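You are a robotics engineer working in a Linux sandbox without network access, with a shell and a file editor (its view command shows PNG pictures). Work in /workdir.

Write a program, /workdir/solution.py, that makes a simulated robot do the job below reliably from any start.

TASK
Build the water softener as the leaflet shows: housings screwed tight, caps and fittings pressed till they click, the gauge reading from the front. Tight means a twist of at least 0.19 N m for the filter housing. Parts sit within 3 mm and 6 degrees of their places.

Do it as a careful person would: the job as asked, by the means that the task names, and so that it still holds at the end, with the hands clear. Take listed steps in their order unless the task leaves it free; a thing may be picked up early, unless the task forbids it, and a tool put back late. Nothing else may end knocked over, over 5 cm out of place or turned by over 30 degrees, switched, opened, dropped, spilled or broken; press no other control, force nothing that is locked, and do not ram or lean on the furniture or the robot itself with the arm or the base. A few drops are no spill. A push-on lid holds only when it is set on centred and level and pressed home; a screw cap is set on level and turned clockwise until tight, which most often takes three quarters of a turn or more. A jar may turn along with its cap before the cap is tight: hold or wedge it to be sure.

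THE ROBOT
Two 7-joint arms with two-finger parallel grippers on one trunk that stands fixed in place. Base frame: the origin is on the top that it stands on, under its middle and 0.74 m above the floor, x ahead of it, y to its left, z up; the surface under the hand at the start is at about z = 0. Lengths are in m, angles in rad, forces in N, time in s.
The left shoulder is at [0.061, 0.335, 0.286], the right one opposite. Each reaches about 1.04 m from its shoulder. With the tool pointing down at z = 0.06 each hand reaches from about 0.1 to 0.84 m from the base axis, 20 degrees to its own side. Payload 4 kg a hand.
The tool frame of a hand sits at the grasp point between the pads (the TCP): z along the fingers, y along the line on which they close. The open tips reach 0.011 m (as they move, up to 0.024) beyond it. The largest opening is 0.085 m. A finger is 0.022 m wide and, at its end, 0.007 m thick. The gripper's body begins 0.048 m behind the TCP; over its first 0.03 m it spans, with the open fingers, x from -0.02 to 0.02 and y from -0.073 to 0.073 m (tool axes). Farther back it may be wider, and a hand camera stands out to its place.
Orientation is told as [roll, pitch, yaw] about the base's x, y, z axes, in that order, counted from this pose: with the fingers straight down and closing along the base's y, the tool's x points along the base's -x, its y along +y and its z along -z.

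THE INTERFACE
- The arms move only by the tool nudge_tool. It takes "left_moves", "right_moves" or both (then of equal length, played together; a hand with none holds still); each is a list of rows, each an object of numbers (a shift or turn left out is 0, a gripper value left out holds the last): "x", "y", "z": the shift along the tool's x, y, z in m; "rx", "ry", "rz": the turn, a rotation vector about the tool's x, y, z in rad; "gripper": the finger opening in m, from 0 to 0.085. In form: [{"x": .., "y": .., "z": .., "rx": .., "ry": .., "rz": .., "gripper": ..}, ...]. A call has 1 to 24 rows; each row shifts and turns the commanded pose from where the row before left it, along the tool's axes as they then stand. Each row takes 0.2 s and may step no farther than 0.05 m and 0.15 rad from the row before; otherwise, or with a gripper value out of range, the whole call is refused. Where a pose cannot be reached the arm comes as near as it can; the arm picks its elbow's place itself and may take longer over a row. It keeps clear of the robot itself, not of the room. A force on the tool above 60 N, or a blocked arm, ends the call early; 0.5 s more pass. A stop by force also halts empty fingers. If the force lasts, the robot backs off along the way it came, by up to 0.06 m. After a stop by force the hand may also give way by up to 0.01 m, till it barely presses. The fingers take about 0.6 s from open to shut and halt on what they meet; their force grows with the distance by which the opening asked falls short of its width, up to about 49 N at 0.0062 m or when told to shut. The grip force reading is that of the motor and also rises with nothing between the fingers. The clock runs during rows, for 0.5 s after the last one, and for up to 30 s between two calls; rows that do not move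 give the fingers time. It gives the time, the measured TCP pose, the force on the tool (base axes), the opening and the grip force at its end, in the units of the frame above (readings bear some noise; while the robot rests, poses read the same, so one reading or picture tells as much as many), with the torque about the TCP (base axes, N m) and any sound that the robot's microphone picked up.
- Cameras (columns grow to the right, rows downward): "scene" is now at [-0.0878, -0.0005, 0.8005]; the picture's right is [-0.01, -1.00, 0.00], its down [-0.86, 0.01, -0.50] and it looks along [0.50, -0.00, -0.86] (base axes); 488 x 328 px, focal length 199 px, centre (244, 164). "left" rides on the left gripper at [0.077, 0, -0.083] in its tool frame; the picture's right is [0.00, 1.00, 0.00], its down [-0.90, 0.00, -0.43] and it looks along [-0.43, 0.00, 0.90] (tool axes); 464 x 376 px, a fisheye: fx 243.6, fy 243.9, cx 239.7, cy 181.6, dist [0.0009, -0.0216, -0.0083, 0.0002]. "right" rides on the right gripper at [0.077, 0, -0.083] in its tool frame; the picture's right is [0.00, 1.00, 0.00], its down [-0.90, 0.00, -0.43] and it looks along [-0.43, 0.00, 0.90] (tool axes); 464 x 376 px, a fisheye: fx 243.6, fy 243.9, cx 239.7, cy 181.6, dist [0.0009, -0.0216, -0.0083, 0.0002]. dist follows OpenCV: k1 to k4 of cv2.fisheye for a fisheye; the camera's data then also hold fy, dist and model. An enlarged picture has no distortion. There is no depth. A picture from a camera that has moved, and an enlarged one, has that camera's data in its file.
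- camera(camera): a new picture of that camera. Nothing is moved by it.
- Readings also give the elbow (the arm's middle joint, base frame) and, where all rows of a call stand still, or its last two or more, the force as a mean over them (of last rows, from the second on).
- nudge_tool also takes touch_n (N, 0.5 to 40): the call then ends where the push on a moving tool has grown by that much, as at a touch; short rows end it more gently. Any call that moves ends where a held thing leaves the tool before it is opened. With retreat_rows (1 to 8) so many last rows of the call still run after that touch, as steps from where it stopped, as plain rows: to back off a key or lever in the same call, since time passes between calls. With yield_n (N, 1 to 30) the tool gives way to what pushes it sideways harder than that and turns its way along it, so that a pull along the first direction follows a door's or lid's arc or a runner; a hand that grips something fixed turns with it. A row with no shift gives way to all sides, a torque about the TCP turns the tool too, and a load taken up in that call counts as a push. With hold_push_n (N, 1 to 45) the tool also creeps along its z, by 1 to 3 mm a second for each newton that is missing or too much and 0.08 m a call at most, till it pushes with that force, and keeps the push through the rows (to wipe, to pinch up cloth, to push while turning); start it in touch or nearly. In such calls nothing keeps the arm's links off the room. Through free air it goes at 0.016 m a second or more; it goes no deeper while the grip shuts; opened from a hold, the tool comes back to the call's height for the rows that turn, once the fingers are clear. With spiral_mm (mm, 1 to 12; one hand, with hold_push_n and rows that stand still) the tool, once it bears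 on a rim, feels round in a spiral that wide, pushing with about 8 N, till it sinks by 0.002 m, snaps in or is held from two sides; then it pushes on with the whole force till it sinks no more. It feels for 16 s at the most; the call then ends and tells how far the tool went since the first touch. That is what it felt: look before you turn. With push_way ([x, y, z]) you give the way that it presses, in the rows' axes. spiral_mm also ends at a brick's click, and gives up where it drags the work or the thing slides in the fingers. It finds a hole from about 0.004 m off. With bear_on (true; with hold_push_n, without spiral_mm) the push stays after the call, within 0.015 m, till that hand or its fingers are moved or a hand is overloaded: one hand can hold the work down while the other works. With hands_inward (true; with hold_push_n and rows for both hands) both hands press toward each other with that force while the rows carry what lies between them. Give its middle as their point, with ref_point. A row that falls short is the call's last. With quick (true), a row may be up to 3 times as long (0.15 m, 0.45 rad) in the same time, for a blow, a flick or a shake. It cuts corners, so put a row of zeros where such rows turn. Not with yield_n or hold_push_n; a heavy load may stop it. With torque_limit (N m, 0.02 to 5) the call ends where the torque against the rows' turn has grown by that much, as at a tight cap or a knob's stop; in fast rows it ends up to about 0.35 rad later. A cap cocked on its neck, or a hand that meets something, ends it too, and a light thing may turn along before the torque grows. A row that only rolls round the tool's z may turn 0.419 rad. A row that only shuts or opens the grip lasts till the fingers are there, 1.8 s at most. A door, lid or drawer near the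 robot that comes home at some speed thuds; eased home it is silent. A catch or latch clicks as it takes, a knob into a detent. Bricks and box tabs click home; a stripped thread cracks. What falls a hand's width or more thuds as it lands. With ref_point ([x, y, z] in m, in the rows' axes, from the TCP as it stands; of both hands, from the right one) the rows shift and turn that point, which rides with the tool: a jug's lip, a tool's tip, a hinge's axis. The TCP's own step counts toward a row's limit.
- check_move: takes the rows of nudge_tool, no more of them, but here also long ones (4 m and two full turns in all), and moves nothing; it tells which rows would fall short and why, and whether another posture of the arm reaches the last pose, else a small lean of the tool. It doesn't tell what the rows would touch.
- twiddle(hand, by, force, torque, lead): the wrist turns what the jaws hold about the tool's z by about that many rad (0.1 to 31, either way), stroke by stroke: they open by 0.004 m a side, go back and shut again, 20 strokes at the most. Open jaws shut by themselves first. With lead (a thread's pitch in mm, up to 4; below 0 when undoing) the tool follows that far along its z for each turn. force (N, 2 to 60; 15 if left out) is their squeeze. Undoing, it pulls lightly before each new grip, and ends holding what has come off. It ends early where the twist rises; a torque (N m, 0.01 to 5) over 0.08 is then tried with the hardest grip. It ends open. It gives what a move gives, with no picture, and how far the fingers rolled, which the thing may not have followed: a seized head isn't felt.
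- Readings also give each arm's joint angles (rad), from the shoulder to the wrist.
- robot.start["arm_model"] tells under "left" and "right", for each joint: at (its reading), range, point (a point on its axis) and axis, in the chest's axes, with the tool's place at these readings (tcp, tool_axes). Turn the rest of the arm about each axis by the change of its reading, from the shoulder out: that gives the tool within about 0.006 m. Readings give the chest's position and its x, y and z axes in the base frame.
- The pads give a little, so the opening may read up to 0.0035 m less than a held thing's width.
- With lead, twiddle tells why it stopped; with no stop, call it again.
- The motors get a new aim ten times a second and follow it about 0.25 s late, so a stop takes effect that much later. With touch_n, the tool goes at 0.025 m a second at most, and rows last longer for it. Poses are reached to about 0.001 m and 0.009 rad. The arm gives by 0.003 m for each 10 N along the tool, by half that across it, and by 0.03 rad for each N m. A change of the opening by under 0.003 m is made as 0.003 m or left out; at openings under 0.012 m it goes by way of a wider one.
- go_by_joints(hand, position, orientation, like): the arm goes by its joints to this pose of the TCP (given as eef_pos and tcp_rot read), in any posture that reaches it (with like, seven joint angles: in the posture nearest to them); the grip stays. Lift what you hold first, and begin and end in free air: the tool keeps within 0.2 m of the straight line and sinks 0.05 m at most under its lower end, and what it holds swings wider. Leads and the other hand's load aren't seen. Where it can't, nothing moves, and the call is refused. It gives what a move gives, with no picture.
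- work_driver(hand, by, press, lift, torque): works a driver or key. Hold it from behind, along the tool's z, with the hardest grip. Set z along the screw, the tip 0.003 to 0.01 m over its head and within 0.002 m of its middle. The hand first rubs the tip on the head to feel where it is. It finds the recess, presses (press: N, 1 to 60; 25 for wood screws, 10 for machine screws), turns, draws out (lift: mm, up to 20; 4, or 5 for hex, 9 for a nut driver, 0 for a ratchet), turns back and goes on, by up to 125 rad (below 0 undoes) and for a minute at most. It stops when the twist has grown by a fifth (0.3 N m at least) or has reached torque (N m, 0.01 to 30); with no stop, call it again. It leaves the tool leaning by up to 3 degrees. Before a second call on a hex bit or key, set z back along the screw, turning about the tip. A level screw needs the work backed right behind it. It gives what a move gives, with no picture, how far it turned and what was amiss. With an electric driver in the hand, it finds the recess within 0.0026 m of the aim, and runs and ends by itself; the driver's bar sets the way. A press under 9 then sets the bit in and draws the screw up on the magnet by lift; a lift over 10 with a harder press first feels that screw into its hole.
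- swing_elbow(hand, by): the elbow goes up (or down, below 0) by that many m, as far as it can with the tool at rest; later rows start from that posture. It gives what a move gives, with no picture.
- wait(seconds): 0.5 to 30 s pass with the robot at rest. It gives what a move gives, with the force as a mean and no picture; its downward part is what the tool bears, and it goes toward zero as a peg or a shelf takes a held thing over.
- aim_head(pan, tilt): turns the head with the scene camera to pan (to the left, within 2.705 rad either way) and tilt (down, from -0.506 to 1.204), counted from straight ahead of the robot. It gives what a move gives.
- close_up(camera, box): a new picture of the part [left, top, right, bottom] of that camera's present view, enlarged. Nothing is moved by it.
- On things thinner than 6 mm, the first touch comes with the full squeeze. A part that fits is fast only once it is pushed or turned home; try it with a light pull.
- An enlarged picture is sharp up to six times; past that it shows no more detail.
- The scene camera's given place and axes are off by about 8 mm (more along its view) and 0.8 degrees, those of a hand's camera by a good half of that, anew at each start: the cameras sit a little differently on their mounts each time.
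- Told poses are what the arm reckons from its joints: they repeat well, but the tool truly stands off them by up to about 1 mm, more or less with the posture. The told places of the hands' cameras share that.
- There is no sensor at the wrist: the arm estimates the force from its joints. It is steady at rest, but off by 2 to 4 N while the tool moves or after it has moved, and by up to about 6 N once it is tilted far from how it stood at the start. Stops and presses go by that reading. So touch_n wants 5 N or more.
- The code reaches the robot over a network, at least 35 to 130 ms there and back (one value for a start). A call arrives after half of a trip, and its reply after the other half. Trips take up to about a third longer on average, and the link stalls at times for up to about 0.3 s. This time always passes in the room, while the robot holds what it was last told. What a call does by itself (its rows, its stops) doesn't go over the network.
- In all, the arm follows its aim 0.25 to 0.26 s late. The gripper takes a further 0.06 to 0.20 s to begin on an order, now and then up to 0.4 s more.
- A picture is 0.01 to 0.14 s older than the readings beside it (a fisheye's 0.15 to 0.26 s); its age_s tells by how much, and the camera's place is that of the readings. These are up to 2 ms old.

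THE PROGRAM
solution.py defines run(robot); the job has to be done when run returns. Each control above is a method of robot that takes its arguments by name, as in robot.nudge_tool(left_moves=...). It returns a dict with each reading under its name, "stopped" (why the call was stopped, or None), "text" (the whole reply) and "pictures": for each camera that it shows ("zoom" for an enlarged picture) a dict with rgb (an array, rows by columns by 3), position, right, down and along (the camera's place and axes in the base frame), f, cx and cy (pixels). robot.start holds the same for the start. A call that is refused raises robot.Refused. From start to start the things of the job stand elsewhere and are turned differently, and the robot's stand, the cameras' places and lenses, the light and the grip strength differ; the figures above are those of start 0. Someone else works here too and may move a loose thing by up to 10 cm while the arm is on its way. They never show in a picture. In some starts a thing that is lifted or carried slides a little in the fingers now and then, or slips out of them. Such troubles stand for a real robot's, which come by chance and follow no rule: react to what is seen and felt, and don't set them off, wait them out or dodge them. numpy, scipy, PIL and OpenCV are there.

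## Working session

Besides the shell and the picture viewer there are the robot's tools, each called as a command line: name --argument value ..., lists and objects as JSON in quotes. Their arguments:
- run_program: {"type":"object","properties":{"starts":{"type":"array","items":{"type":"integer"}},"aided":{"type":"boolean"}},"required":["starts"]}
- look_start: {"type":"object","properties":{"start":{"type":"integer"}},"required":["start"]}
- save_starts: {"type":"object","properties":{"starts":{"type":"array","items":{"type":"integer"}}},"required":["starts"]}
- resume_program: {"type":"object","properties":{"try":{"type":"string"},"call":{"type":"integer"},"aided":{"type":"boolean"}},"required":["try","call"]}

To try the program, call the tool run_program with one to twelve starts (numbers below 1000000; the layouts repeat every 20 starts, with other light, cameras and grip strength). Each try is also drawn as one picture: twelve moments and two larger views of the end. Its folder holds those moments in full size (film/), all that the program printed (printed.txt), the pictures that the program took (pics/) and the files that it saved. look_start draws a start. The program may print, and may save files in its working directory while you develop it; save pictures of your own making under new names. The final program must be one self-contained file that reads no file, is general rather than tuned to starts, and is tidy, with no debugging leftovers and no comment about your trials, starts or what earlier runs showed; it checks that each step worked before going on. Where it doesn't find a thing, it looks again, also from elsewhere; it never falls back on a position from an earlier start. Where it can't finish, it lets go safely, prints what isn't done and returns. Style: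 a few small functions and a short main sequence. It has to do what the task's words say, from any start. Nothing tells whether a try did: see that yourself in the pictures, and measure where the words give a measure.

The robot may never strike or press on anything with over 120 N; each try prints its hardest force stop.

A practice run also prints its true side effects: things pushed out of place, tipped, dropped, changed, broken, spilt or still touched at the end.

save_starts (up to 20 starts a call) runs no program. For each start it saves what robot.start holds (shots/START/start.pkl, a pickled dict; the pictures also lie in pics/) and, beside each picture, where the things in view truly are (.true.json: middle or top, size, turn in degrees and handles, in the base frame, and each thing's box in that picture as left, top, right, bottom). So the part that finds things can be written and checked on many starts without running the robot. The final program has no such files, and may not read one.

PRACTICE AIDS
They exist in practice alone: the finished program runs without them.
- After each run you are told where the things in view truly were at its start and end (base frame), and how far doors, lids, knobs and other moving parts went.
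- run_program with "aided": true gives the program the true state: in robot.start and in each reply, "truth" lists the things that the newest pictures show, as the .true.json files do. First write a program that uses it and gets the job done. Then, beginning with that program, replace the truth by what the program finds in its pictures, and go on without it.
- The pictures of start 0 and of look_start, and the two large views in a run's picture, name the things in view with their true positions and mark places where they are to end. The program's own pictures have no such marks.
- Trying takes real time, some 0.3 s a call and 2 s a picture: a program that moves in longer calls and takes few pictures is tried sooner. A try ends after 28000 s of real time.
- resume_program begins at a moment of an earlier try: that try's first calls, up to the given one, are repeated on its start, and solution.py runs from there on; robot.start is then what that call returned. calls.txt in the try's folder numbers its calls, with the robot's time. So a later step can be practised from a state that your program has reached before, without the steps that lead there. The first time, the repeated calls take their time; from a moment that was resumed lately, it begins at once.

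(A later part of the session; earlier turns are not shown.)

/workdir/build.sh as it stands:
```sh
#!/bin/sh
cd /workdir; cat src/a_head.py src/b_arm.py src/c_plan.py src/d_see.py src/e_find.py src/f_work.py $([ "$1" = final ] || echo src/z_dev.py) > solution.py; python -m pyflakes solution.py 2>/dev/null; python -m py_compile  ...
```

```bash
cd /workdir && cat src/c_plan.py
```

```text
# ---------------------------------------------------------------- the table and the plans made for it

@dataclass(eq=False)
class Thing:
    kind: Kind
    pose: np.ndarray
    seated: bool = False

    @property
    def pitch(self):
        """0 if it stands upright, a quarter turn if it lies, half a turn if it is upside down."""
        return LYING * np.round(np.arccos(np.clip(self.pose[2, 2], -1, 1)) / LYING)

    @property
    def middle(self):
        return carry(self.pose, [(0, 0, self.kind.height / 2)])[0]

    @property
    def place(self):
        """The point under its middle on which it rests."""
        return self.middle - (0, 0, self.kind.radius if self.pitch == LYING else self.kind.height / 2)

    def pillars(self):
        """Upright cylinders that cover it, as rows of x, y, radius, top."""
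        kind = self.kind
        if self.pitch == 0:
            return [(*self.pose[:2, 3], drum.radius, self.pose[2, 3] + drum.top) for drum in kind.body]
        axis = carry(self.pose, np.outer(np.linspace(0, kind.height, 5), (0, 0, 1)))
        return [(x, y, kind.radius, z + kind.radius * np.sin(self.pitch)) for x, y, z in axis]


def resting(kind, places, headings, pitch):
    """The poses of a part that rests on each of these places in each of these headings."""
    middles = np.reshape(places, (-1, 1, 3)) + (0, 0, kind.radius if pitch == LYING else kind.height / 2)
    return (frame(middles, turn("z", headings) @ turn("y", pitch)) @ frame((0, 0, -kind.height / 2))).reshape(-1, 4, 4)


class Table:
    """What is known to stand where."""

    def __init__(self):
        self.base, self.things = None, []
        self.spots = []         # flat places on which parts stood at first, each with that part's radius
        self.glimpses = []      # places where the scene camera clearly showed a part

    def move_base(self, pose):
        for thing in self.things:
            if thing.seated:
                thing.pose = pose @ np.linalg.inv(self.base) @ thing.pose
        self.base = pose

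    def missing(self):
        return Counter(kind for kind, _ in STEPS) - Counter(thing.kind for thing in self.things)

    def places(self):
        return np.array([self.base[:3, 3], *(spot for spot, _ in self.spots), *self.glimpses, *(thing.place for thing in self.things)])

    def on_spot(self, thing):
        return any(np.linalg.norm(thing.place - spot) < 0.02 for spot, _ in self.spots)

    def marks(self):
        """What shows best where the base is: its sockets and pins, or the parts that sit on them."""
        marks, seated = [], [thing.kind for thing in self.things if thing.seated]
        for kind, (x, y, radius) in FITTINGS.items():
            colour, drum = kind.looks[-1] if kind in seated else (BRASS, Drum(0, FITTING_TOP - BASE_TOP, radius))
            marks.append((colour, Drum(drum.bottom + BASE_TOP, drum.top + BASE_TOP, drum.radius, x, y)))
        return marks

    def off_base(self, points):
        return (abs((points[..., :2] - self.base[:2, 3]) @ self.base[:2, :2]) - BASE_HALF).max(-1)

    def pillars(self, without):
        studs = [(*post, *size) for post in POSTS for size in ((0.0245, 0.046), (0.006, 0.086))]
        studs = np.array(studs + [(*fitting, FITTING_TOP) for fitting in FITTINGS.values()])
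        studs[:, :2] = studs[:, :2] @ self.base[:2, :2].T + self.base[:2, 3]
        return np.array([*studs, *(pillar for thing in self.things if thing is not without for pillar in thing.pillars())])

    def room(self, points):
        """How far points stay inside the space taken to be free. It stands on the area that the robot and the parts span
        and widens upward. It ends at the wall, along which the trays stand, and at the leaflet, which leans there between them."""
        places, flat, height = self.places()[:, :2], points[..., :2], points[..., 2]
        sides = ConvexHull(np.vstack([places, carry(self.base, BASE_CORNERS)[:, :2], ROBOT_OUTLINE])).equations
        outside = (flat @ sides[:, :2].T + sides[:, 2]).max(-1) - 0.04 - 0.06 * bool(self.spots)
        layout = np.array([spot[:2] for spot, _ in self.spots] or places)
        along, back = np.linalg.svd(layout - layout.mean(0))[2]
        back *= np.sign(back @ layout.mean(0))
        behind = flat @ back - (np.vstack([layout, ROBOT_OUTLINE]) @ back).max()
        leaflet = np.maximum(0.03 + 0.55 * height - behind, 0.06 - abs((flat @ along)[..., None] - layout @ along).min(-1))
        return np.min([0.55 * height - outside, WALL_GAP - behind, leaflet, HEADROOM - height], 0)

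    def distance(self, points, without=None):
        """How far points are from the nearest known thing."""
        pillars = np.vstack([self.pillars(without), ROBOT_PILLARS])
        flat, height = points.reshape(-1, 3)[:, :2], points[..., 2]
        beside = (cdist(flat, pillars[:, :2]) - pillars[:, 2]).reshape(*height.shape, len(pillars))
        clear = np.maximum(beside, height[..., None] - pillars[:, 3]).min(-1)
        return np.minimum(clear, np.maximum(self.off_base(points), height - BASE_TOP))

    def clearance(self, points, radii, without=None):
        """How far each sphere stays from everything."""
        return np.min([self.distance(points, without), points[..., 2], self.room(points)], 0) - radii

    def admits(self, thing, without=None, share=0.6):
        """Whether so much of a thing's girth stays outside the other things."""
        kind = thing.kind
        core = min(kind.radius, kind.height / 2)
        return self.distance(carry(thing.pose, np.linspace((0, 0, core), (0, 0, kind.height - core), 5)), without).min() > share * core


@dataclass
class Plan:
    cost: float
    arm: Arm
    width: float            # of the part between the fingers
    grasp: np.ndarray       # the tool's pose in the part's frame
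    goal: np.ndarray        # the part's pose at the end
    final: bool = False     # the goal is its seat


def opening(width):
    return min(width + 0.014, 0.085)


def pinches(point, width, headings, short, centred=False):
    """Tool poses in these headings and in several leans whose fingertips reach down to a point, or a little short of it."""
    poses = []
    for lean in np.arange(8) * 0.15:
        out = short + (0.011 * np.cos(lean) if centred else np.clip(0.0015 / max(np.tan(lean), 1e-6), 0.003, 0.011))
        axes = turn("y", lean) @ DOWN
        pose = frame((out, 0, 0) - axes @ (-0.011, 0, fingertip(width)), axes) @ spin([0, np.pi][:1 + (lean > 0)])
        poses.append((frame(point, turn("z", headings))[:, None] @ pose).reshape(-1, 4, 4))
    return np.concatenate(poses)


def grasps(thing, short):
    """The ways to hold a thing, by its sides or by its ends: each as its width and its tool poses."""
    kind, across = thing.kind, 2 * thing.kind.radius
    if thing.pitch != LYING:
        return [(across, pinches(thing.place + (0, 0, kind.low), across, HEADINGS, short))]
    along = np.arctan2(thing.pose[1, 2], thing.pose[0, 2]) + HEADINGS[::12]
    flank = carry(thing.pose, [(0, 0, max(0.9 * kind.low, 0.0105))])[0] - (0, 0, min(kind.radius - 0.002, 0.011))
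    ways = [(across, pinches(flank, across, along, short, True)), (kind.height, pinches(thing.middle, kind.height, along + np.pi / 2, short))]
    return [way for way in ways if way[0] < 0.075]


def rate(arm, table, poses, width, rise, without=None, graze=0):
    """The cost of coming down to each pose from a height above it, and the posture up there. At a price it may graze things."""
    low, low_room = arm.solve(poses)
    high, high_room = arm.solve(raised(poses, rise))
    room, lean = np.minimum(low_room, high_room), np.arccos(np.clip(-poses[:, 2, 2], -1, 1))
    cost = 8 * np.maximum(0.25 - room, 0) + 3 * np.maximum(abs(high - low).max(1) - 0.5, 0) + lean + 1.5 * lean ** 2 + 0.5 * (lean > 0.1)
    cost[room < 0.03] = np.inf
    for pose in arm.shunned:
        cost += 20 * ((abs(poses[:, :3, 1] @ pose[:3, 1]) > 0.9) & (np.linalg.norm(poses[:, :2, 3] - pose[:2, 3], axis=1) < 0.03))
    for some in np.array_split(np.flatnonzero(room >= 0.03), 1 + len(poses) // 300):
        if len(some):
            points, radii = arm.body(low[some], width)
            clear = table.clearance(points, radii, without)
            cost[some] += np.where(clear.min(1) > 0.001 - graze, 15 * (clear.min(1) < 0.001), np.inf)
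            cost[some] += (np.maximum(1 - clear[:, radii > 0] / 0.025, 0) ** 2).sum(1)
    return cost, high


def plan_move(arms, table, thing, goals, rise):
    """The cheapest arm and grasp that take a thing from where it is to one of the goal poses."""
    best = None
    ways = [(short, *way) for short in (0, 0.007) for way in grasps(thing, short)]
    for (short, width, picks), (rank, arm) in product(ways, enumerate(arms)):
        cost, pick_joints = rate(arm, table, picks, opening(width), HOVER, thing, 0.004)
        detour = np.linalg.norm(thing.middle - arm.shoulder) - np.linalg.norm(thing.middle - arms[1 - rank].shoulder)
        cost += 0.6 * abs(pick_joints - arm.joints).max(1) + 2.5 * rank + 25 * max(detour - 0.05, 0) + 800 * short
        chosen = [i for i in np.argsort(cost)[:max(2000 // len(goals), 12)] if cost[i] < (best.cost if best else np.inf)]
        if not chosen:
            continue
        holds = np.linalg.inv(thing.pose) @ picks[chosen]
        ends = goals @ spin(-np.arctan2(holds[:, 1, 2], holds[:, 0, 2]) * (abs(goals[0, 2, 2]) < 0.5))[:, None]     # if lying, hand uppermost
        place_cost, place_joints = rate(arm, table, (ends @ holds[:, None]).reshape(-1, 4, 4), opening(width), rise, thing)
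        way = abs(place_joints.reshape(len(chosen), -1, 7) - pick_joints[chosen, None]).max(2)
        total = cost[chosen, None] + place_cost.reshape(way.shape) + 0.8 * way
        i, j = np.unravel_index(total.argmin(), total.shape)
        if total[i, j] < (best.cost if best else np.inf):
            best = Plan(total[i, j], arm, width, holds[i], ends[i, j])
    return best


def lifted(arm, pose, level):
    """A pose raised to a level, or as far toward it as the arm reaches, and its posture."""
    poses = frame(np.outer(np.linspace(0, max(level - pose[2, 3], 0), 16), (0, 0, 1))) @ pose
    joints, room = arm.solve(poses)
    last = np.cumprod(room[1:] > 0).sum()
    return poses[last], joints[last]


def routes(arm, goal):
    """Ever higher ways to a pose, each as its stops and their postures: directly, or by way of a place between."""
    lowest = min(arm.aim[2, 3], goal[2, 3])
    for level in np.arange(lowest, max(lowest, 0.44) + 0.02, 0.02):
        (start, first), (end, last) = lifted(arm, arm.aim, level), lifted(arm, goal, level)
        first = first if start[2, 3] > arm.aim[2, 3] else arm.joints
        yield [start, end], np.array([first, last])
        place, axes = (start[:2, 3] + end[:2, 3]) / 2, arm.forward((first + last)[None] / 2)[0][0, :3, :3]
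        for aside in (0, (0.12, 0), 0.4 * (arm.shoulder[:2] - place)):
            middle = frame((*(place + aside), level), axes)
            between, room = arm.solve(middle[None])
            if room > 0:
                yield [start, middle, end], np.vstack([first, between, last])


def best_route(arm, table, goal):
    """The lowest way to a pose that keeps well clear of everything, or else the clearest: its risk, stops and postures."""
    best, margin = (np.inf, None, None), 0.014 if arm.held else 0.025
    others, sizes = arm.other.body(arm.other.joints[None], arm.other.width)
    for stops, joints in routes(arm, goal):
        points, radii = arm.body(np.concatenate(np.linspace(joints[:-1], joints[1:], 24, axis=1)), arm.width, arm.load())
        from_other = (cdist(points.reshape(-1, 3), others[0]) - sizes).min(1).reshape(points.shape[:2]) - 0.015
        clear = (np.min([table.distance(points, arm.held and arm.held[0]), points[..., 2], from_other], 0) - radii).min(1)
        room = (table.room(points) - radii).min(1)
        risk = 2 * max(margin - clear.min(), 0) + max(0.01 - room.min(), 0) + np.maximum(-room, 0).mean()
        if clear.min() > min(0.004, *clear[[0, -1]]) - 0.002 and room.min() > min(0, *room[[0, -1]]) - 0.025 and risk < best[0] - 0.002:
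            best = risk, stops, joints
        if best[0] < 0.002:
            break
    return best


def hops(arm, first, last, goal):
    """Poses and postures from one posture to another, so close that the tool keeps near the straight line between them."""
    postures = np.linspace(first, last, 5)
    poses = arm.forward(postures)[0]
    if (abs(poses - np.linspace(poses[0], poses[-1], 5))[:, :3, 3] < (0.08, 0.08, 0.03)).all():
        return [(goal, last)]
    return hops(arm, first, postures[2], poses[2]) + hops(arm, postures[2], last, goal)


def travel(arm, table, goal, tries=3):
    """Takes the hand to a pose. If the robot refuses the way, it is tried again from higher up."""
    _, stops, joints = best_route(arm, table, goal)
    if stops is None or not tries:
        arm.shun(goal, "there is no free way for the hand")
    if stops[0][2, 3] > arm.aim[2, 3] + 0.002:
        arm.slide(stops[0])
    if not all(arm.swing(*hop) for leg in zip(joints, joints[1:], stops[1:]) for hop in hops(arm, *leg)):
        arm.rise(0.05)
        travel(arm, table, goal, tries - 1)
    elif stops[-1][2, 3] > goal[2, 3] + 0.002:
        arm.slide(goal)


def make_room(idle, table, poses):
    """Moves the idle arm aside if it stands in the way of the other one's poses."""
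    busy = idle.other
    stops = np.vstack([busy.joints, busy.solve(np.array(poses))[0]])
    swept, sizes = busy.body(np.concatenate(np.linspace(stops[:-1], stops[1:], 6, axis=1)), 0.06)
    swept, sizes = swept[:, sizes > 0.02, :2].reshape(-1, 2), np.tile(sizes[sizes > 0.02], len(swept))

    def distance(joints):
        """As seen from above, so that the arms never cross."""
        points, radii = idle.body(joints, idle.width)
        return np.array([(cdist(p[radii > 0.01, :2], swept) - sizes - radii[radii > 0.01, None]).min() for p in points])

    if distance(idle.joints[None])[0] > 0.06:
        return
    outward = turn("z", np.sign(idle.shoulder[1]) * np.arange(-0.9, 2.2, 0.2))
    places = carry(frame(idle.shoulder * (1, 1, 0), outward), [(0.22, 0, 0.3), (0.3, 0, 0.3), (0.4, 0, 0.3), (0.5, 0, 0.3), (0.12, 0, 0.44)])
    parks = frame(places[table.room(places) > 0.05][:, None], turn("z", HEADINGS[::4]) @ DOWN).reshape(-1, 4, 4)
    cost, joints = rate(idle, table, parks, idle.width, 0)
    free = np.isfinite(cost)
    cost[free] += 0.5 * abs(joints[free] - idle.joints).max(1) - 40 * np.minimum(distance(joints[free]), 0.18)
    near = np.r_[abs(idle.joints[0] - joints[:, 0]) < 1.5]
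    best = np.inf, None
    for i in [*np.argsort(cost)[:4], *np.argsort(np.where(near, cost, np.inf))[:8]]:
        if cost[i] < best[0]:
            best = min(best, (cost[i] + 100 * best_route(idle, table, parks[i])[0], i), key=lambda park: park[0])
    if best[1] is not None:
        travel(idle, table, parks[best[1]])


def go(arms, arm, table, *poses):
    """Takes an arm to the first of some poses, with the other one out of the way of them all."""
    arms.sort(key=lambda other: other is not arm)
    make_room(arm.other, table, poses)
    travel(arm, table, poses[0])


def withdraw(arm, table):
    """Draws the hand from wherever it starts up and in, to the space over the work area."""
    pose = raised(arm.aim, max(0.3 - arm.aim[2, 3], 0))
    inward = (table.base[:3, 3] + arm.shoulder) / 2 - pose[:3, 3]
    poses = frame(pose[:3, 3] + np.outer(np.arange(8) / 10, inward * (1, 1, 0)), pose[:3, :3])
    clear = table.clearance(*arm.body(arm.solve(poses)[0], arm.width)).min(1)
    arm.slide(poses[np.minimum(clear, 0.04).argmax()])
```

```bash
cd /workdir && cat src/e_find.py src/f_work.py
```

```text
# ---------------------------------------------------------------- finding things

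def span(kind):
    """The width of an enlarged picture of a thing."""
    return 0.04 + np.hypot(kind.height, 2 * kind.radius)


def scene_tiles(robot):
    """The middle of the scene camera's view in six enlarged pictures."""
    boxes = [[left, top, left + 122, top + 122] for left in (76, 183, 290) for top in (55, 160)]
    return [robot.close_up(camera="scene", box=box)["pictures"]["zoom"] for box in boxes]


def spot_base(robot, arms):
    """The base's rough pose by the scene camera, which looks again with the hands raised and the head turned."""
    pose, clear = find_base(View(robot.start["pictures"]["scene"]))
    for pan in (0, 0.5, -0.5):
        if clear > 0.62:
            break
        for arm in arms:
            arm.slide(frame((-0.04, 0.1 * arm.shoulder[1], 0.03)) @ arm.aim)
        robot.aim_head(pan=pan, tilt=1.0)
        pose, clear = max((pose, clear), find_base(View(robot.camera(camera="scene")["pictures"]["scene"])), key=lambda fit: fit[1])
    if clear < 0.45:
        raise Trouble("the base is not to be seen")
    return pose


def tour(arms, arm, table, height):
    """Wide views of the base from two places in two headings, with the tool's poses."""
    poses = frame(raised(table.base, height)[:3, 3], turn("z", HEADINGS) @ DOWN)[:, None] @ frame([(0, -0.055, 0), (0, 0.055, 0)])
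    cost, joints = rate(arm, table, poses.reshape(-1, 4, 4), arm.width, 0)
    cost = np.minimum(cost, 100).reshape(-1, 2).sum(1)
    way = abs(joints[::2] - arm.joints).max(1)[:, None] + abs(joints[::2, None] - joints[::2]).max(2)
    total = cost[:, None] + cost + way + 8 * np.maximum(np.cos(HEADINGS[:, None] - HEADINGS), -0.8)
    first, second = np.unravel_index(total.argmin(), total.shape)
    poses = [*poses[first], *poses[second]]
    for i in range(4):
        go(arms, arm, table, *poses[i:])
        yield arm.look(), arm.pose


def calibrate_arm(arms, arm, table):
    """Finds how the hand's camera sits on the tool; gives the base's pose as this arm sees it."""
    for _ in range(3):
        shots = list(tour(arms, arm, table, 0.18))
        rough, clear = max((find_base(view) for view, _ in shots[::-3]), key=lambda fit: fit[1])
        if clear > 0.4:
            mount, base, sights, miss = calibrate([(view.picture, tool) for view, tool in shots], rough)
            table.base = base
            if sights >= 16 and miss < 0.6:
                arm.mount = mount
                return base
    raise Trouble("the hand's camera does not show the base clearly")


def outlook(arms, table, point, slant=0, unlike=None, side=(0, 0, 0)):
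    """Brings a hand's camera to where it sees a point: with at least this slant, not from the given place, and
    as far as it can from the given side."""
    options = []
    for rank, arm in enumerate(arms):
        shifts = frame([(x, y, -0.26) for x in (0, 0.1) for y in (-0.2, -0.1, 0, 0.1, 0.2)])
        poses = np.vstack([arm.aim[None], *(frame(point * (1, 1, 0), turn("z", HEADINGS[::2]) @ DOWN)[:, None] @ shifts)])
        cost, joints = rate(arm, table, poses, arm.width, 0)
        cost += 1 + rank + abs(joints - arm.joints).max(1) + 40 * np.maximum(0.13 - poses[:, 0, 3], 0)
        cost[0] = 0
        eyes = carry(poses, [CAMERA])[:, 0]
        x, y, z = np.einsum("nij,ni->jn", poses[:, :3, :3], point - eyes)
        cost[(x < -0.6 * z) | (x > 0.15 * z) | (abs(y) > 0.62 * z) | (z > 0.45)] = np.inf
        hidden = table.distance(np.linspace(point, eyes, 30)[3:]).min(0) < 0.012
        cost += 8 * hidden + 8 * (np.hypot(x, y) < slant * z) - 15 * ((eyes - point) @ side) / z
        if unlike is not None:
            cost[np.linalg.norm(eyes - unlike, axis=1) < 0.1] = np.inf
        options.append((cost.min(), cost.argmin(), arm, poses[cost.argmin()]))
    cost, index, arm, pose = min(options, key=lambda option: option[0])
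    if np.isinf(cost):
        raise OutOfReach("no camera gets near enough")
    if index:
        go(arms, arm, table, pose)
    return arm


def confirm(arms, table, hint, seen_from):
    """Looks closely, from another place, at what seemed to be a thing; tells whether it is one.
    At first only the nipples are taken to lie. Whatever has toppled since is also looked at from both its ends."""
    kind = hint.kind
    mark, width = carry(hint.pose, [(0, 0, kind.mark)])[0], span(kind) + 0.03 + 1.5 * abs(kind.height / 2 - kind.mark)
    hint.pose = examine([outlook(arms, table, mark, 0.3 * (kind is HOUSING), seen_from).look(mark, width)], hint, 0.02)
    if hint.pose is None or not table.admits(hint):
        return False
    if hint.pitch == 0 or not table.spots:
        return hint.pitch == 0 or kind in (INLET, OUTLET)
    axis = hint.pose[:3, 2 if hint.pitch == LYING else 0]
    views = [outlook(arms, table, hint.middle, 0.4, side=side).look(hint.middle, span(kind)) for side in (-axis, axis)]
    hint.pose = examine(views, hint, 0.008, 1.15, keep=0)
    return hint.pose is not None and table.admits(hint)


def follow_hints(arms, table, views, kinds, near, blanks):
    """Tries what some wide views show of the missing things, the likeliest first, but no blank more than twice."""
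    for kind in [kind for kind in kinds if kind in table.missing()]:
        looks = [kind.looks[0], kind.looks[-1]][:1 + (kind is GAUGE and bool(table.spots))]       # its dial may be hidden
        hints = [(clear - 0.6 * max(cdist([hint.place], table.places()).min() - 0.1, 0), hint, view.eye)
                 for view, look in product(views, looks) for hint, clear in detect(view, kind, table, look)]
        hints.sort(key=lambda entry: 0.5 * np.linalg.norm(entry[1].place - near) * bool(table.spots) - entry[0])
        for worth, hint, eye in hints[:8]:
            place = hint.place
            tried = sum(other is kind and np.linalg.norm(blank - place) < 0.03 for other, blank in blanks)
            if worth > 0.7 * kind.sure and tried < 2 and kind in table.missing() and table.admits(hint):
                blanks.append((kind, place))
                with suppress(OutOfReach):
                    if confirm(arms, table, hint, eye):
                        table.things.append(hint)


def overviews(arms, table, near):
    """Wide views from ever more places, beginning near one."""
    eye, grid = None, np.mgrid[0:0.9:0.17, -0.68:0.7:0.17, 0:1].reshape(3, -1).T
    grid = grid[cdist(grid, table.places()).min(1) < 0.2]
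    for count, point in enumerate([near, near, *grid[np.argsort(np.linalg.norm(grid - near, axis=1))]]):
        if count == 2:
            scene = View(arms[0].robot.camera(camera="scene")["pictures"]["scene"])
            shift = table.base[:3, 3] - fit_base(scene, table.base, (0.016, 0.008, 0.004, 0.002))[0][:3, 3]
            yield [View(tile, frame(shift)) for tile in scene_tiles(arms[0].robot)]
        with suppress(OutOfReach):
            view = outlook(arms, table, point + (0, 0, 0.02), 0.3, eye).look()
            eye = view.eye
            yield [view]


def search(arms, table, kinds, near):
    """Looks for the missing things of these kinds until all are found or no view is left."""
    places, blanks = overviews(arms, table, near), []
    while set(kinds) & set(table.missing()) and (views := next(places, None)):
        follow_hints(arms, table, views, kinds, near, blanks)


def survey(robot, arms, table):
    """Finds the base, calibrates the hands' cameras on it and finds the parts."""
    table.base = rough = spot_base(robot, arms)
    tiles = scene_tiles(robot)
    table.glimpses = [hint.place for tile, kind in product(tiles, (RING, HOUSING))
                      for hint, clear in detect(View(tile), kind, table, kind.looks[0]) if clear > 0.65 and hint.pitch == 0]
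    for arm in arms:
        withdraw(arm, table)
    arms.sort(key=lambda arm: np.linalg.norm(arm.aim[:2, 3] - rough[:2, 3]))
    first, second = (calibrate_arm(arms, arm, table) for arm in tuple(arms))
    if gap(first, second)[0] < 0.004:
        table.base = frame((first[:3, 3] + second[:3, 3]) / 2, Rotation.from_matrix([first[:3, :3], second[:3, :3]]).mean().as_matrix())
    kinds = RING, INLET, HOUSING, CAP, RESIN, OUTLET, CARBON, SEDIMENT, GAUGE, KNOB     # the plainest to see come first
    follow_hints(arms, table, [View(tile, frame(table.base[:3, 3] - rough[:3, 3])) for tile in tiles], kinds, rough[:3, 3], [])
    table.glimpses = []
    search(arms, table, kinds, table.places().mean(0))
    table.spots = [(thing.place, thing.kind.radius) for thing in table.things if thing.pitch == 0]


def check_base(arms, arm, table):
    """Corrects the base's pose from where the hand is; if that shows too little, the hand goes round to find it."""
    view = arm.look()
    pose, marks = refine_base([view], table.marks(), table.base, fit_base(view, table.base, (0.004, 0.002, 0.001))[0])
    if marks < 1 + (abs(carry(pose, BASE_CORNERS) - carry(table.base, BASE_CORNERS)).max() > 0.0016):
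        views = [view for view, _ in tour(arms, arm, table, 0.28)]
        poses = (frame(around(np.zeros(3), 0.12, 0.008))[:, None] @ table.base @ spin(np.arange(-6, 7) * 0.08)).reshape(-1, 4, 4)
        start = poses[match(views[::2], BASE_EDGE, poses, 0.008).argmax()]
        rough, _ = climb(views, table.marks() + BASE_BOSSES + BASE_EDGE, start, [EAST, NORTH, (0, 0, 0, 0, 0, 9)], (0.004, 0.002, 0.001))
        pose, marks = refine_base(views, table.marks(), rough, rough)
        if marks < 3:
            raise Trouble("the base is not to be seen")
    table.move_base(pose)
# ---------------------------------------------------------------- handling

def approach(arms, table, thing, plan):
    """Lowers the open fingers round a thing, which is looked at from two heights on the way."""
    arm, kind, views = plan.arm, thing.kind, []
    go(arms, arm, table, raised(thing.pose @ plan.grasp, HOVER), raised(plan.goal @ plan.grasp, HOVER))
    arm.grip(opening(plan.width))
    for height in (0.025, 0):
        views.append(arm.look(thing.middle, span(kind)))
        before, pose = thing.pose, examine(views, thing, 0.012, 1.3, 0.08, 0.12 if table.on_spot(thing) else 0.01)
        if pose is None:
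            table.things.remove(thing)
            raise Trouble("it is no longer where it was")
        thing.pose = pose
        if gap(before, pose)[1] > 0.3 or np.isinf(rate(arm, table, pose @ plan.grasp[None], opening(plan.width), 0, thing, 0.005)[0][0]):
            raise Trouble("it needs another grasp")
        arm.slide(raised(pose @ plan.grasp, height), 0.005, rest=1, touch_n=8)
        if gap(arm.pose, raised(pose @ plan.grasp, height))[0] > 0.003:
            arm.shun(arm.pose, "the hand did not get round it")


def pick(arms, table, thing, plan):
    """Takes a thing and lifts it."""
    arm, kind = plan.arm, thing.kind
    approach(arms, table, thing, plan)
    arm.grip(plan.width - kind.squeeze)
    if not arm.holds(plan.width):
        arm.shun(arm.pose, "the fingers did not close on it")
    hold = np.linalg.inv(arm.pose) @ thing.pose
    centre = carry(hold, [(0, 0, kind.height / 2)])[0]
    arm.held = thing, frame((0, -centre[1], 0)) @ hold
    if thing.pitch == LYING:
        arm.held = thing, arm.held[1] @ squared(arm.held[1], kind)
    arm.rise(0.03)


def squared(hold, kind):
    """The turn about its middle by which the jaws set a lying thing square to them."""
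    axis = hold[:3, 2]
    square = axis * ((0, 1, 0) if abs(axis[1]) > 0.7 else (1, 0, 1))
    rotation = hold[:3, :3].T @ Rotation.align_vectors([square], [axis])[0].as_matrix() @ hold[:3, :3]
    return frame((0, 0, kind.height / 2), rotation) @ frame((0, 0, -kind.height / 2))


def aim_load(arm, plan):
    """The tool's pose that puts the held thing on its goal, after a look whether it has slid down or turned."""
    thing, hold = arm.held
    if not arm.holds(plan.width):
        raise Trouble("it slipped out of the fingers")
    view = arm.look(Thing(thing.kind, arm.pose @ hold).middle, span(thing.kind) - 0.02)
    sunk = frame(np.outer(np.arange(-3, 40), (0, 0, -0.001))) @ arm.pose @ hold
    scores = match([view], thing.kind.looks, sunk, 0.0012)
    if scores.max() > scores[:6].max() + 0.17:
        hold = np.linalg.inv(arm.pose) @ sunk[scores.argmax()]
    if thing.kind is GAUGE:
        pose, clear = read_dial([view], arm.pose @ hold)
        hold = hold @ spin(turned(arm.pose @ hold, pose) * (clear > GAUGE.sure))
    arm.held = thing, hold
    return plan.goal @ np.linalg.inv(hold)


def turned(a, b):
    """The angle about its own axis by which one pose is turned against another."""
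    return Rotation.from_matrix(a[:3, :3].T @ b[:3, :3]).as_rotvec()[2]


def release(arm):
    thing, hold = arm.held
    thing.pose, arm.held = arm.pose @ hold, None
    arm.grip(opening(arm.width))


def set_down(arm, table, plan):
    """Sets the held thing on a free spot."""
    thing = arm.held[0]
    travel(arm, table, raised(plan.goal @ np.linalg.inv(arm.held[1]), 0.03))
    arm.lower(raised(aim_load(arm, plan), -0.006))
    release(arm)
    thing.pose = plan.goal
    arm.rise(0.05)


def insert(arms, table, plan):
    """Lowers the held thing on to its seat, feeling for the way if it lands on a rim."""
    arm, thing = plan.arm, plan.arm.held[0]
    kind, seat = thing.kind, np.linalg.inv(table.base) @ plan.goal
    above = raised(seat @ np.linalg.inv(arm.held[1]), kind.entry + 0.03)
    travel(arm, table, table.base @ above)
    check_base(arms, arm, table)
    if gap(arm.pose, table.base @ above)[0] > 0.012:
        travel(arm, table, table.base @ above)
    plan.goal = table.base @ seat
    tool = aim_load(arm, plan)
    arm.slide(raised(tool, max(arm.pose[2, 3] - tool[2, 3], kind.entry + 0.012)), 0.01, rest=1)
    limit = tool[2, 3] + {"rest": 0.007, "click": 0.005, "screw": 0.04}[kind.joint]
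    for spirals_left in (2, 1, 0):
        if not arm.clicked and not arm.lower(raised(arm.aim, tool[2, 3] - 0.012 - arm.aim[2, 3])):
            raise Trouble("there was nothing under it")
        if arm.pose[2, 3] < limit or arm.clicked:
            return
        if spirals_left:
            arm.push(12 if kind.joint == "click" else 5, spiral_mm=4)
            arm.push(2)
    raise Trouble("it did not go on to its seat")


def reach_over(arms, table, thing, height, width):
    """Brings a hand, pointing down and opened this wide, over a seated thing; gives the pose in which its fingertips
    are at this height over the thing's foot."""
    poses = frame(thing.pose[:3, 3] + (0, 0, height + fingertip(width)), turn("z", HEADINGS) @ DOWN)
    options = []
    for rank, arm in enumerate(arms):
        ways = np.vstack([frame(poses[:1, :3, 3], turn("z", turned(poses[0], arm.aim) * -1) @ DOWN), poses])
        cost, joints = rate(arm, table, ways, width, 0.03, thing)
        cost += 5 * rank + abs(joints - arm.joints).max(1)
        options.append((cost.min(), arm, ways[cost.argmin()]))
    cost, arm, pose = min(options, key=lambda option: option[0])
    if np.isinf(cost):
        raise Trouble("no hand gets at it")
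    go(arms, arm, table, raised(pose, thing.kind.height - height + 0.02))
    arm.grip(width)
    return arm, pose


def touch_top(arms, table, thing):
    """Sets the shut fingers on a thing; gives the arm and how far the thing stands above its seat."""
    arm, pose = reach_over(arms, table, thing, thing.kind.height, 0)
    if not arm.lower(raised(pose, -0.008)):
        table.things.remove(thing)
        raise Trouble("it is not on its seat")
    return arm, arm.pose[2, 3] - pose[2, 3]


def place(arms, table, plan):
    """Puts the held thing on its seat, presses it if it is to click, and lifts the fingers clear of it."""
    arm, thing = plan.arm, plan.arm.held[0]
    insert(arms, table, plan)
    if thing.kind.joint == "click":
        arm.press()
    release(arm)
    thing.pose, thing.seated = plan.goal, True
    arm.rise(thing.kind.height - thing.kind.low + 0.02)


def press_home(arms, table, thing):
    """Presses on a thing with the shut fingers unless it has clicked."""
    for presses_left in (2, 1, 0):
        if any(arm.clicked for arm in arms):
            return
        if presses_left:
            arm, _ = touch_top(arms, table, thing)
            arm.press(extra=9)
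            arm.rise(0.02)
    thing.seated = False
    raise Trouble("it did not click")


def twist(arms, table, housing, turns):
    """Screws a housing by at most so many turns, or undoes it; tells whether the full torque was reached."""
    arm, pose = reach_over(arms, table, housing, HOUSING.low + 0.006, opening(2 * HOUSING.radius))
    arm.lower(pose)
    way = int(np.sign(turns))
    for _ in range(abs(turns)):
        stop = arm.keep(arm.robot.twiddle(hand=arm.side, by=6.3 * way, force=30, torque=0.45, lead=3 * way))["stopped"]
        if stop:
            break
    arm.grip(opening(2 * HOUSING.radius))
    arm.aim = arm.pose
    arm.rise(0.04)
    return "torque asked" in str(stop)


def screw_home(arms, table, housing):
    """Screws a housing tight and feels whether it is all the way down; if not, it is undone again."""
    tight = twist(arms, table, housing, 3)
    arm, proud = touch_top(arms, table, housing)
    arm.rise(0.02)
    if not tight or proud > 0.003:
        twist(arms, table, housing, -3)
        housing.seated = False
        raise Trouble("it did not screw tight")


def shows_seated(arm, thing, trust):
    """Whether a hand's camera shows a thing standing on its seat."""
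    pose, clear = settle([arm.look(thing.middle, span(thing.kind))], thing.kind, thing.pose, (0.002, 0.001, 0.0005))
    return clear * trust > thing.kind.sure and gap(pose, thing.pose)[0] < 0.007


def check_resting(arms, table, thing):
    """Makes sure by the camera, if need be from other places, that a loose thing stands on its seat."""
    arm = arms[0]
    for _ in range(3):
        if shows_seated(arm, thing, 1.4):
            return
        arm = outlook(arms, table, thing.middle, 0.3, arm.lens.eye)
    table.things.remove(thing)
    raise Trouble("it is not on its seat")


def true_up_gauge(arms, table, gauge):
    """Turns the seated gauge until it reads from the front."""
    arm = arms[0]
    arm.rise(0.02)
    for _ in range(5):
        pose, clear = read_dial([arm.look(gauge.middle, span(GAUGE))], gauge.pose)
        error = turned(pose, table.base)
        if clear > GAUGE.sure and abs(error) < 0.04:
            return
        arm, grasp = reach_over(arms, table, gauge, GAUGE.low, opening(2 * GAUGE.radius))
        if clear > GAUGE.sure:
            arm.lower(grasp)
            arm.grip(0)
            arm.slide(frame(grasp[:3, 3], turn("z", error + 0.02 * np.sign(error)) @ grasp[:3, :3]), rest=2)
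            arm.grip(opening(2 * GAUGE.radius))
            arm.rise(0.04)
    raise Trouble("it does not read from the front")


# ---------------------------------------------------------------- the job

def free_spots(table, thing):
    """The spots on which there is room for a thing, the nearest first."""
    spots = np.reshape([spot for spot, radius in table.spots if radius > thing.kind.radius - 0.006], (-1, 3))
    spots = spots[table.distance(spots, thing) > thing.kind.radius + 0.006]
    return spots[np.argsort(np.linalg.norm(spots - thing.place, axis=1))]


def next_move(arms, table, thing, seat, moves=4):
    """The first of at most so many moves that take a thing to its seat, by way of resting on spots.
    A thing that has left its spot may stand askew, so it is stood on one first."""
    kind, spots = thing.kind, free_spots(table, thing)
    seats = table.base @ frame(seat) @ spin([0] if kind is GAUGE else HEADINGS)
    direct = plan_move(arms, table, thing, seats, kind.entry + 0.03) if thing.pitch == 0 else None
    if direct:
        direct.final = True
        if table.on_spot(thing):
            return direct
    for stage in range(int(thing.pitch > LYING), min(moves - 1, 2 + int(thing.pitch > 0))):
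        plans, poses = [], resting(kind, spots, HEADINGS[::2 + 2 * (stage == 1)], stage * LYING)
        for goals in poses.reshape(-1, 1 if stage == 1 else 12, 4, 4):
            plan = table.admits(Thing(kind, goals[0]), thing, 1.1) and plan_move(arms, table, thing, goals, 0.03)
            if plan:
                here, thing.pose = thing.pose, plan.goal
                onward, thing.pose = next_move(arms, table, thing, seat, stage + 1), here
                plans += [replace(plan, cost=plan.cost + onward.cost)] if onward else []
            if len(plans) > 1 and (stage or moves < 4):
                break
        if plans or direct:
            return min(plans, key=lambda plan: plan.cost, default=direct)
    return direct


def put_aside(arms, table):
    """Puts the held thing down, as it hangs, on the free spot that is easiest to reach."""
    arm, (thing, hold) = arms[0], arms[0].held
    arm.rise(thing.kind.entry + 0.02)
    places = np.vstack([free_spots(table, thing), thing.place])
    goals = resting(thing.kind, places, HEADINGS, Thing(thing.kind, arm.pose @ hold).pitch)
    cost, joints = rate(arm, table, goals @ np.linalg.inv(hold), opening(arm.width), 0.03, thing)
    goal = goals[np.argmin(cost + abs(joints - arm.joints).max(1))]
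    go(arms, arm, table, raised(goal @ np.linalg.inv(hold), 0.03))
    arm.lower(raised(arm.aim, -0.045))
    release(arm)
    thing.pose = goal


def recover(arms, table):
    """After a mishap: puts down what is still held, or strikes off what is lost, and lifts the hand."""
    arm = arms[0]
    arm.aim = arm.pose
    if arm.held and (arm.holds(2 * arm.held[0].kind.radius) or arm.holds(arm.held[0].kind.height)):
        put_aside(arms, table)
    elif arm.held:
        table.things.remove(arm.held[0])
        arm.held = None
    if arm.width < 0.08:
        arm.grip(arm.width + 0.012)
    arm.rise(0.06 * (arm.pose[2, 3] < 0.22))


def find_part(arms, table, kind, seat, near):
    """The part for a step. A missing one is sought, first on its seat, on to which it may have fallen."""
    if kind in table.missing():
        thing = Thing(kind, table.base @ frame(seat), True)
        if shows_seated(outlook(arms, table, thing.middle, 0.3), thing, 1):
            table.things.append(thing)
            return thing
        search(arms, table, [kind], near)
    loose = [thing for thing in table.things if thing.kind is kind and not thing.seated]
    return min(loose, key=lambda thing: np.linalg.norm(thing.place - table.base[:3, 3]), default=None)


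def bring(arms, table, thing, seat):
    """Takes a thing to its seat in one move or several."""
    for _ in range(5):
        plan = next_move(arms, table, thing, seat)
        if not plan:
            break
        pick(arms, table, thing, plan)
        if plan.final:
            return place(arms, table, plan)
        set_down(plan.arm, table, plan)
    raise Trouble("no hand gets at it")


def fit_part(arms, table, kind, seat):
    """Does one step of the leaflet, trying afresh after each mishap."""
    near, searches_left = table.base[:3, 3], 2
    arms[0].shunned, arms[1].shunned = [], []
    for attempt in range(12):
        try:
            if attempt:
                recover(arms, table)
            thing = find_part(arms, table, kind, seat, near)
            if thing is None:
                searches_left -= 1
                raise Trouble("it is not to be seen")
            arms[0].clicked = arms[1].clicked = False
            if not thing.seated:
                bring(arms, table, thing, seat)
            {"rest": check_resting, "click": press_home, "screw": screw_home}[kind.joint](arms, table, thing)
            return thing
        except Trouble as trouble:
            print(f"{kind.name}: {trouble}")
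            near = arms[0].pose[:3, 3] * (1, 1, 0)
            if not searches_left:
                break
    raise Trouble(f"the {kind.name} could not be fitted")


def run(robot):
    arms, table, done = [Arm(robot, "left"), Arm(robot, "right")], Table(), 0
    arms[0].other, arms[1].other = arms[::-1]
    try:
        survey(robot, arms, table)
        for kind, seat in STEPS:
            thing = fit_part(arms, table, kind, seat)
            if kind is GAUGE:
                true_up_gauge(arms, table, thing)
            done += 1
        print("The water softener is built.")
    except Trouble as trouble:
        print(f"Stopped, as {trouble}. Not done: {', '.join(kind.name for kind, _ in STEPS[done:])}.")
        with suppress(Trouble):
            recover(arms, table)
    arms[0].rise(max(0.24 - arms[0].pose[2, 3], 0))
```

```bash
cd /workdir && ./build.sh && tail -5 solution.py && cat src/z_dev.py | head -90
```

```text
def run(robot):
    t0=time.time()
    try: _run(Spy(robot))
    finally:
        pickle.dump(LOG,open('log.pkl','wb')); note('real',time.time()-t0,'cpu',time.process_time())


# ---- development logger
import pickle, time, sys
LOG=[]; TRACE=open('trace.txt','w'); TRUTH=[]
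def note(*a):
    print(*a,file=TRACE); TRACE.flush()
def things_of(r):
    t=r.get('truth'); return [] if t is None else t if isinstance(t,list) else t['things']
np.set_printoptions(precision=4,suppress=True,linewidth=200)
class Spy:
    def __init__(s,robot): s.r=robot; s.start=robot.start; s.Refused=robot.Refused; s.n=0; s.last=robot.start
    def __getattr__(s,name):
        def call(**kw):
            side=kw.get('hand') or ('left' if 'left_moves' in kw else 'right' if 'right_moves' in kw else None)
            f=sys._getframe(1); who=[]
            while f and f.f_code.co_name!='run' and len(who)<4:
                if f.f_code.co_name not in('nudge','<genexpr>','<listcomp>','wrapped','fit_part'): who.append(f.f_code.co_name)
                f=f.f_back
            args={k:(len(v) if 'moves' in k else np.round(v,3).tolist() if not isinstance(v,str) else v) for k,v in kw.items() if k not in('hand','push_way')}
            head='<'.join(who)
            try: r=getattr(s.r,name)(**kw)
            except s.r.Refused as e: note('  REFUSED',head,side,args,e); raise
            s.n+=1
            if 'time' in r: s.last=r
            if name in('camera','close_up'):
                TRUTH[:]=things_of(r); pic=r['pictures'][kw['camera'] if name=='camera' else 'zoom']
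                LOG.append(dict(n=s.n,who=head,cam=kw['camera'],box=kw.get('box'),pic={k:v for k,v in pic.items() if k!='rgb'},mounts={a.side:a.mount for a in ARMS},truth=things_of(r),
                                read={k:v for k,v in s.last.items() if k not in('pictures','text','truth','arm_model')}))
                note(s.n,'  picture',len(LOG)-1,head,kw['camera'],kw.get('box',''))
            elif side:
                if name=='go_by_joints': args={'off':np.round(abs(np.array(kw['like'])-r[side+'_joint angles']).max(),2).tolist()}
                extra={k:str(v)[:110] for k,v in r.items() if not k.startswith(('left_','right_','left joints','right joints','chest','head','time','truth','pictures','text','stopped','stops so far'))}
                note(s.n,r['time'],side[0].upper(),head,{k:v for k,v in args.items() if 'moves' not in k} or '',r[side+'_eef_pos'],r[side+'_tcp_rot'],'F',r[side+'_ft_force'],'w',r[side+'_gripper_width'],r[side+'_grip_force'],
                     ('STOP '+r['stopped'].replace('the force on the tool changed by as much as was asked','touch').split(';')[0]) if r['stopped'] else '',extra or '')
            elif r.get('heard'): note(s.n,name,'heard',r['heard'])
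            return r
        return call
def versus(kind,pose):
    m=Thing(kind,pose).middle; ts=[t for t in TRUTH if t['name']==kind.name]; tilt=np.degrees(np.arccos(np.clip(pose[2,2],-1,1)))
    out=f'{m} tilt {tilt:.0f}'
    if ts:
        t=min(ts,key=lambda t:np.linalg.norm(m-t['centre'])); e=(m-t['centre'])*1000
        out+=f" | err {e[0]:.1f} {e[1]:.1f} {e[2]:.1f} true tilt {t['tilt']}"+(f" yaw err {(np.degrees(np.arctan2(pose[1,0],pose[0,0]))-t['yaw']+180)%360-180:.1f}" if kind is GAUGE else '')
    return out
def base_versus(p):
    t=[t for l in LOG for t in l['truth'] if 'base' in t['name']]
    return f"{p[:2,3]} {np.degrees(np.arctan2(p[1,0],p[0,0])):.1f}"+(f" | true {t[-1]['centre'][:2]} {t[-1]['yaw']}" if t else '')
LAST={}; ARMS=[]
_init=Arm.__init__
Arm.__init__=lambda s,*a:(ARMS.append(s),_init(s,*a))[1]
def watch(name,tell):
    f=globals()[name]
    def wrapped(*a,**k):
        r=f(*a,**k); LAST[name]=r; tell(r,*a,**k); return r
    globals()[name]=wrapped
def state(): 
    if LOG: LOG[-1].setdefault('mounts',{a.side:a.mount for a in LAST.get('arms',[])})
watch('settle',lambda *a:None); watch('locate',lambda *a:None); watch('read_dial',lambda r,v,p:sys._getframe(2).f_code.co_name!='settle' and note('    dial',f'{r[1]:.2f}',versus(GAUGE,r[0])))
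watch('examine',lambda r,v,t,reach,*a,**k:(LOG[-1].setdefault('examine',(t.kind.name,t.pose,[x.pose for x in v],reach)),note('    examine',t.kind.name,len(v),f"{LAST['settle'][1]:.2f}",'NONE' if r is None else '',versus(t.kind,LAST['locate'][0] if r is None else r))))
_aim=aim_load
def aim_load(arm,plan):
    h=arm.held[1]; r=_aim(arm,plan); k=arm.held[0].kind; LOG[-1]['hold']=(k.name,h,arm.pose,arm.pose@arm.mount@arm.camera)
    note('    hold',k.name,f'sunk {gap(h,arm.held[1])[0]*1000:.0f}',versus(k,arm.pose@arm.held[1])); return r
watch('refine_base',lambda r,v,m,b,rough:note('    refine',len(v),'marks',r[1],f'off {gap(r[0],b)[0]*1000:.1f} mm {np.degrees(gap(r[0],b)[1]):.1f}',base_versus(r[0])))
watch('calibrate',lambda r,*a:note('    calibrate',r[2],f'{r[3]:.2f}',base_versus(r[1])))
watch('find_base',lambda r,*a:note('    find_base',f'{r[1]:.2f}',base_versus(r[0])))
watch('fit_base',lambda r,v,p,steps:len(steps)==3 and LOG[-1].setdefault('base',(p,v.pose)))
def lean(p): return round(float(np.arccos(np.clip(-p[2,2],-1,1))),2)
def planned(r,arms,tb,th,seat,moves=4):
    if moves<4: return
    LOG[-1].setdefault('plans',[]).append(dict(n=arms[0].robot.n,base=tb.base,spots=list(tb.spots),things=[(t.kind.name,t.pose,t.seated) for t in tb.things],thing=tb.things.index(th),seat=seat,shunned=[],arms=[(a.side,a.joints,a.aim,a.width) for a in arms]))
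    note('== plan',th.kind.name,*((r.arm.side,'final' if r.final else 'aside',f'cost {r.cost:.1f} width {r.width} lean',lean(th.pose@r.grasp),lean(r.goal@r.grasp),r.goal[:3,3]) if r else ('NONE',)),f'cpu {time.process_time():.0f}')
watch('next_move',planned)
watch('touch_top',lambda r,*a:note('    proud',round(r[1]*1000,1)))
watch('shows_seated',lambda r,a,t,tr:note('    seated',r,f"{LAST['settle'][1]:.2f}",versus(t.kind,LAST['settle'][0])))
_print=print
def print(*a,**k):
    if 'file' in k or not str(a[0]).split(':')[0] in [x.name for x,_ in STEPS]: _print(*a,**k)
    if 'file' not in k: _print('PRINT',*a,file=TRACE)
_run=run
def run(robot):
    t0=time.time()
    try: _run(Spy(robot))
    finally:
        pickle.dump(LOG,open('log.pkl','wb')); note('real',time.time()-t0,'cpu',time.process_time())
```

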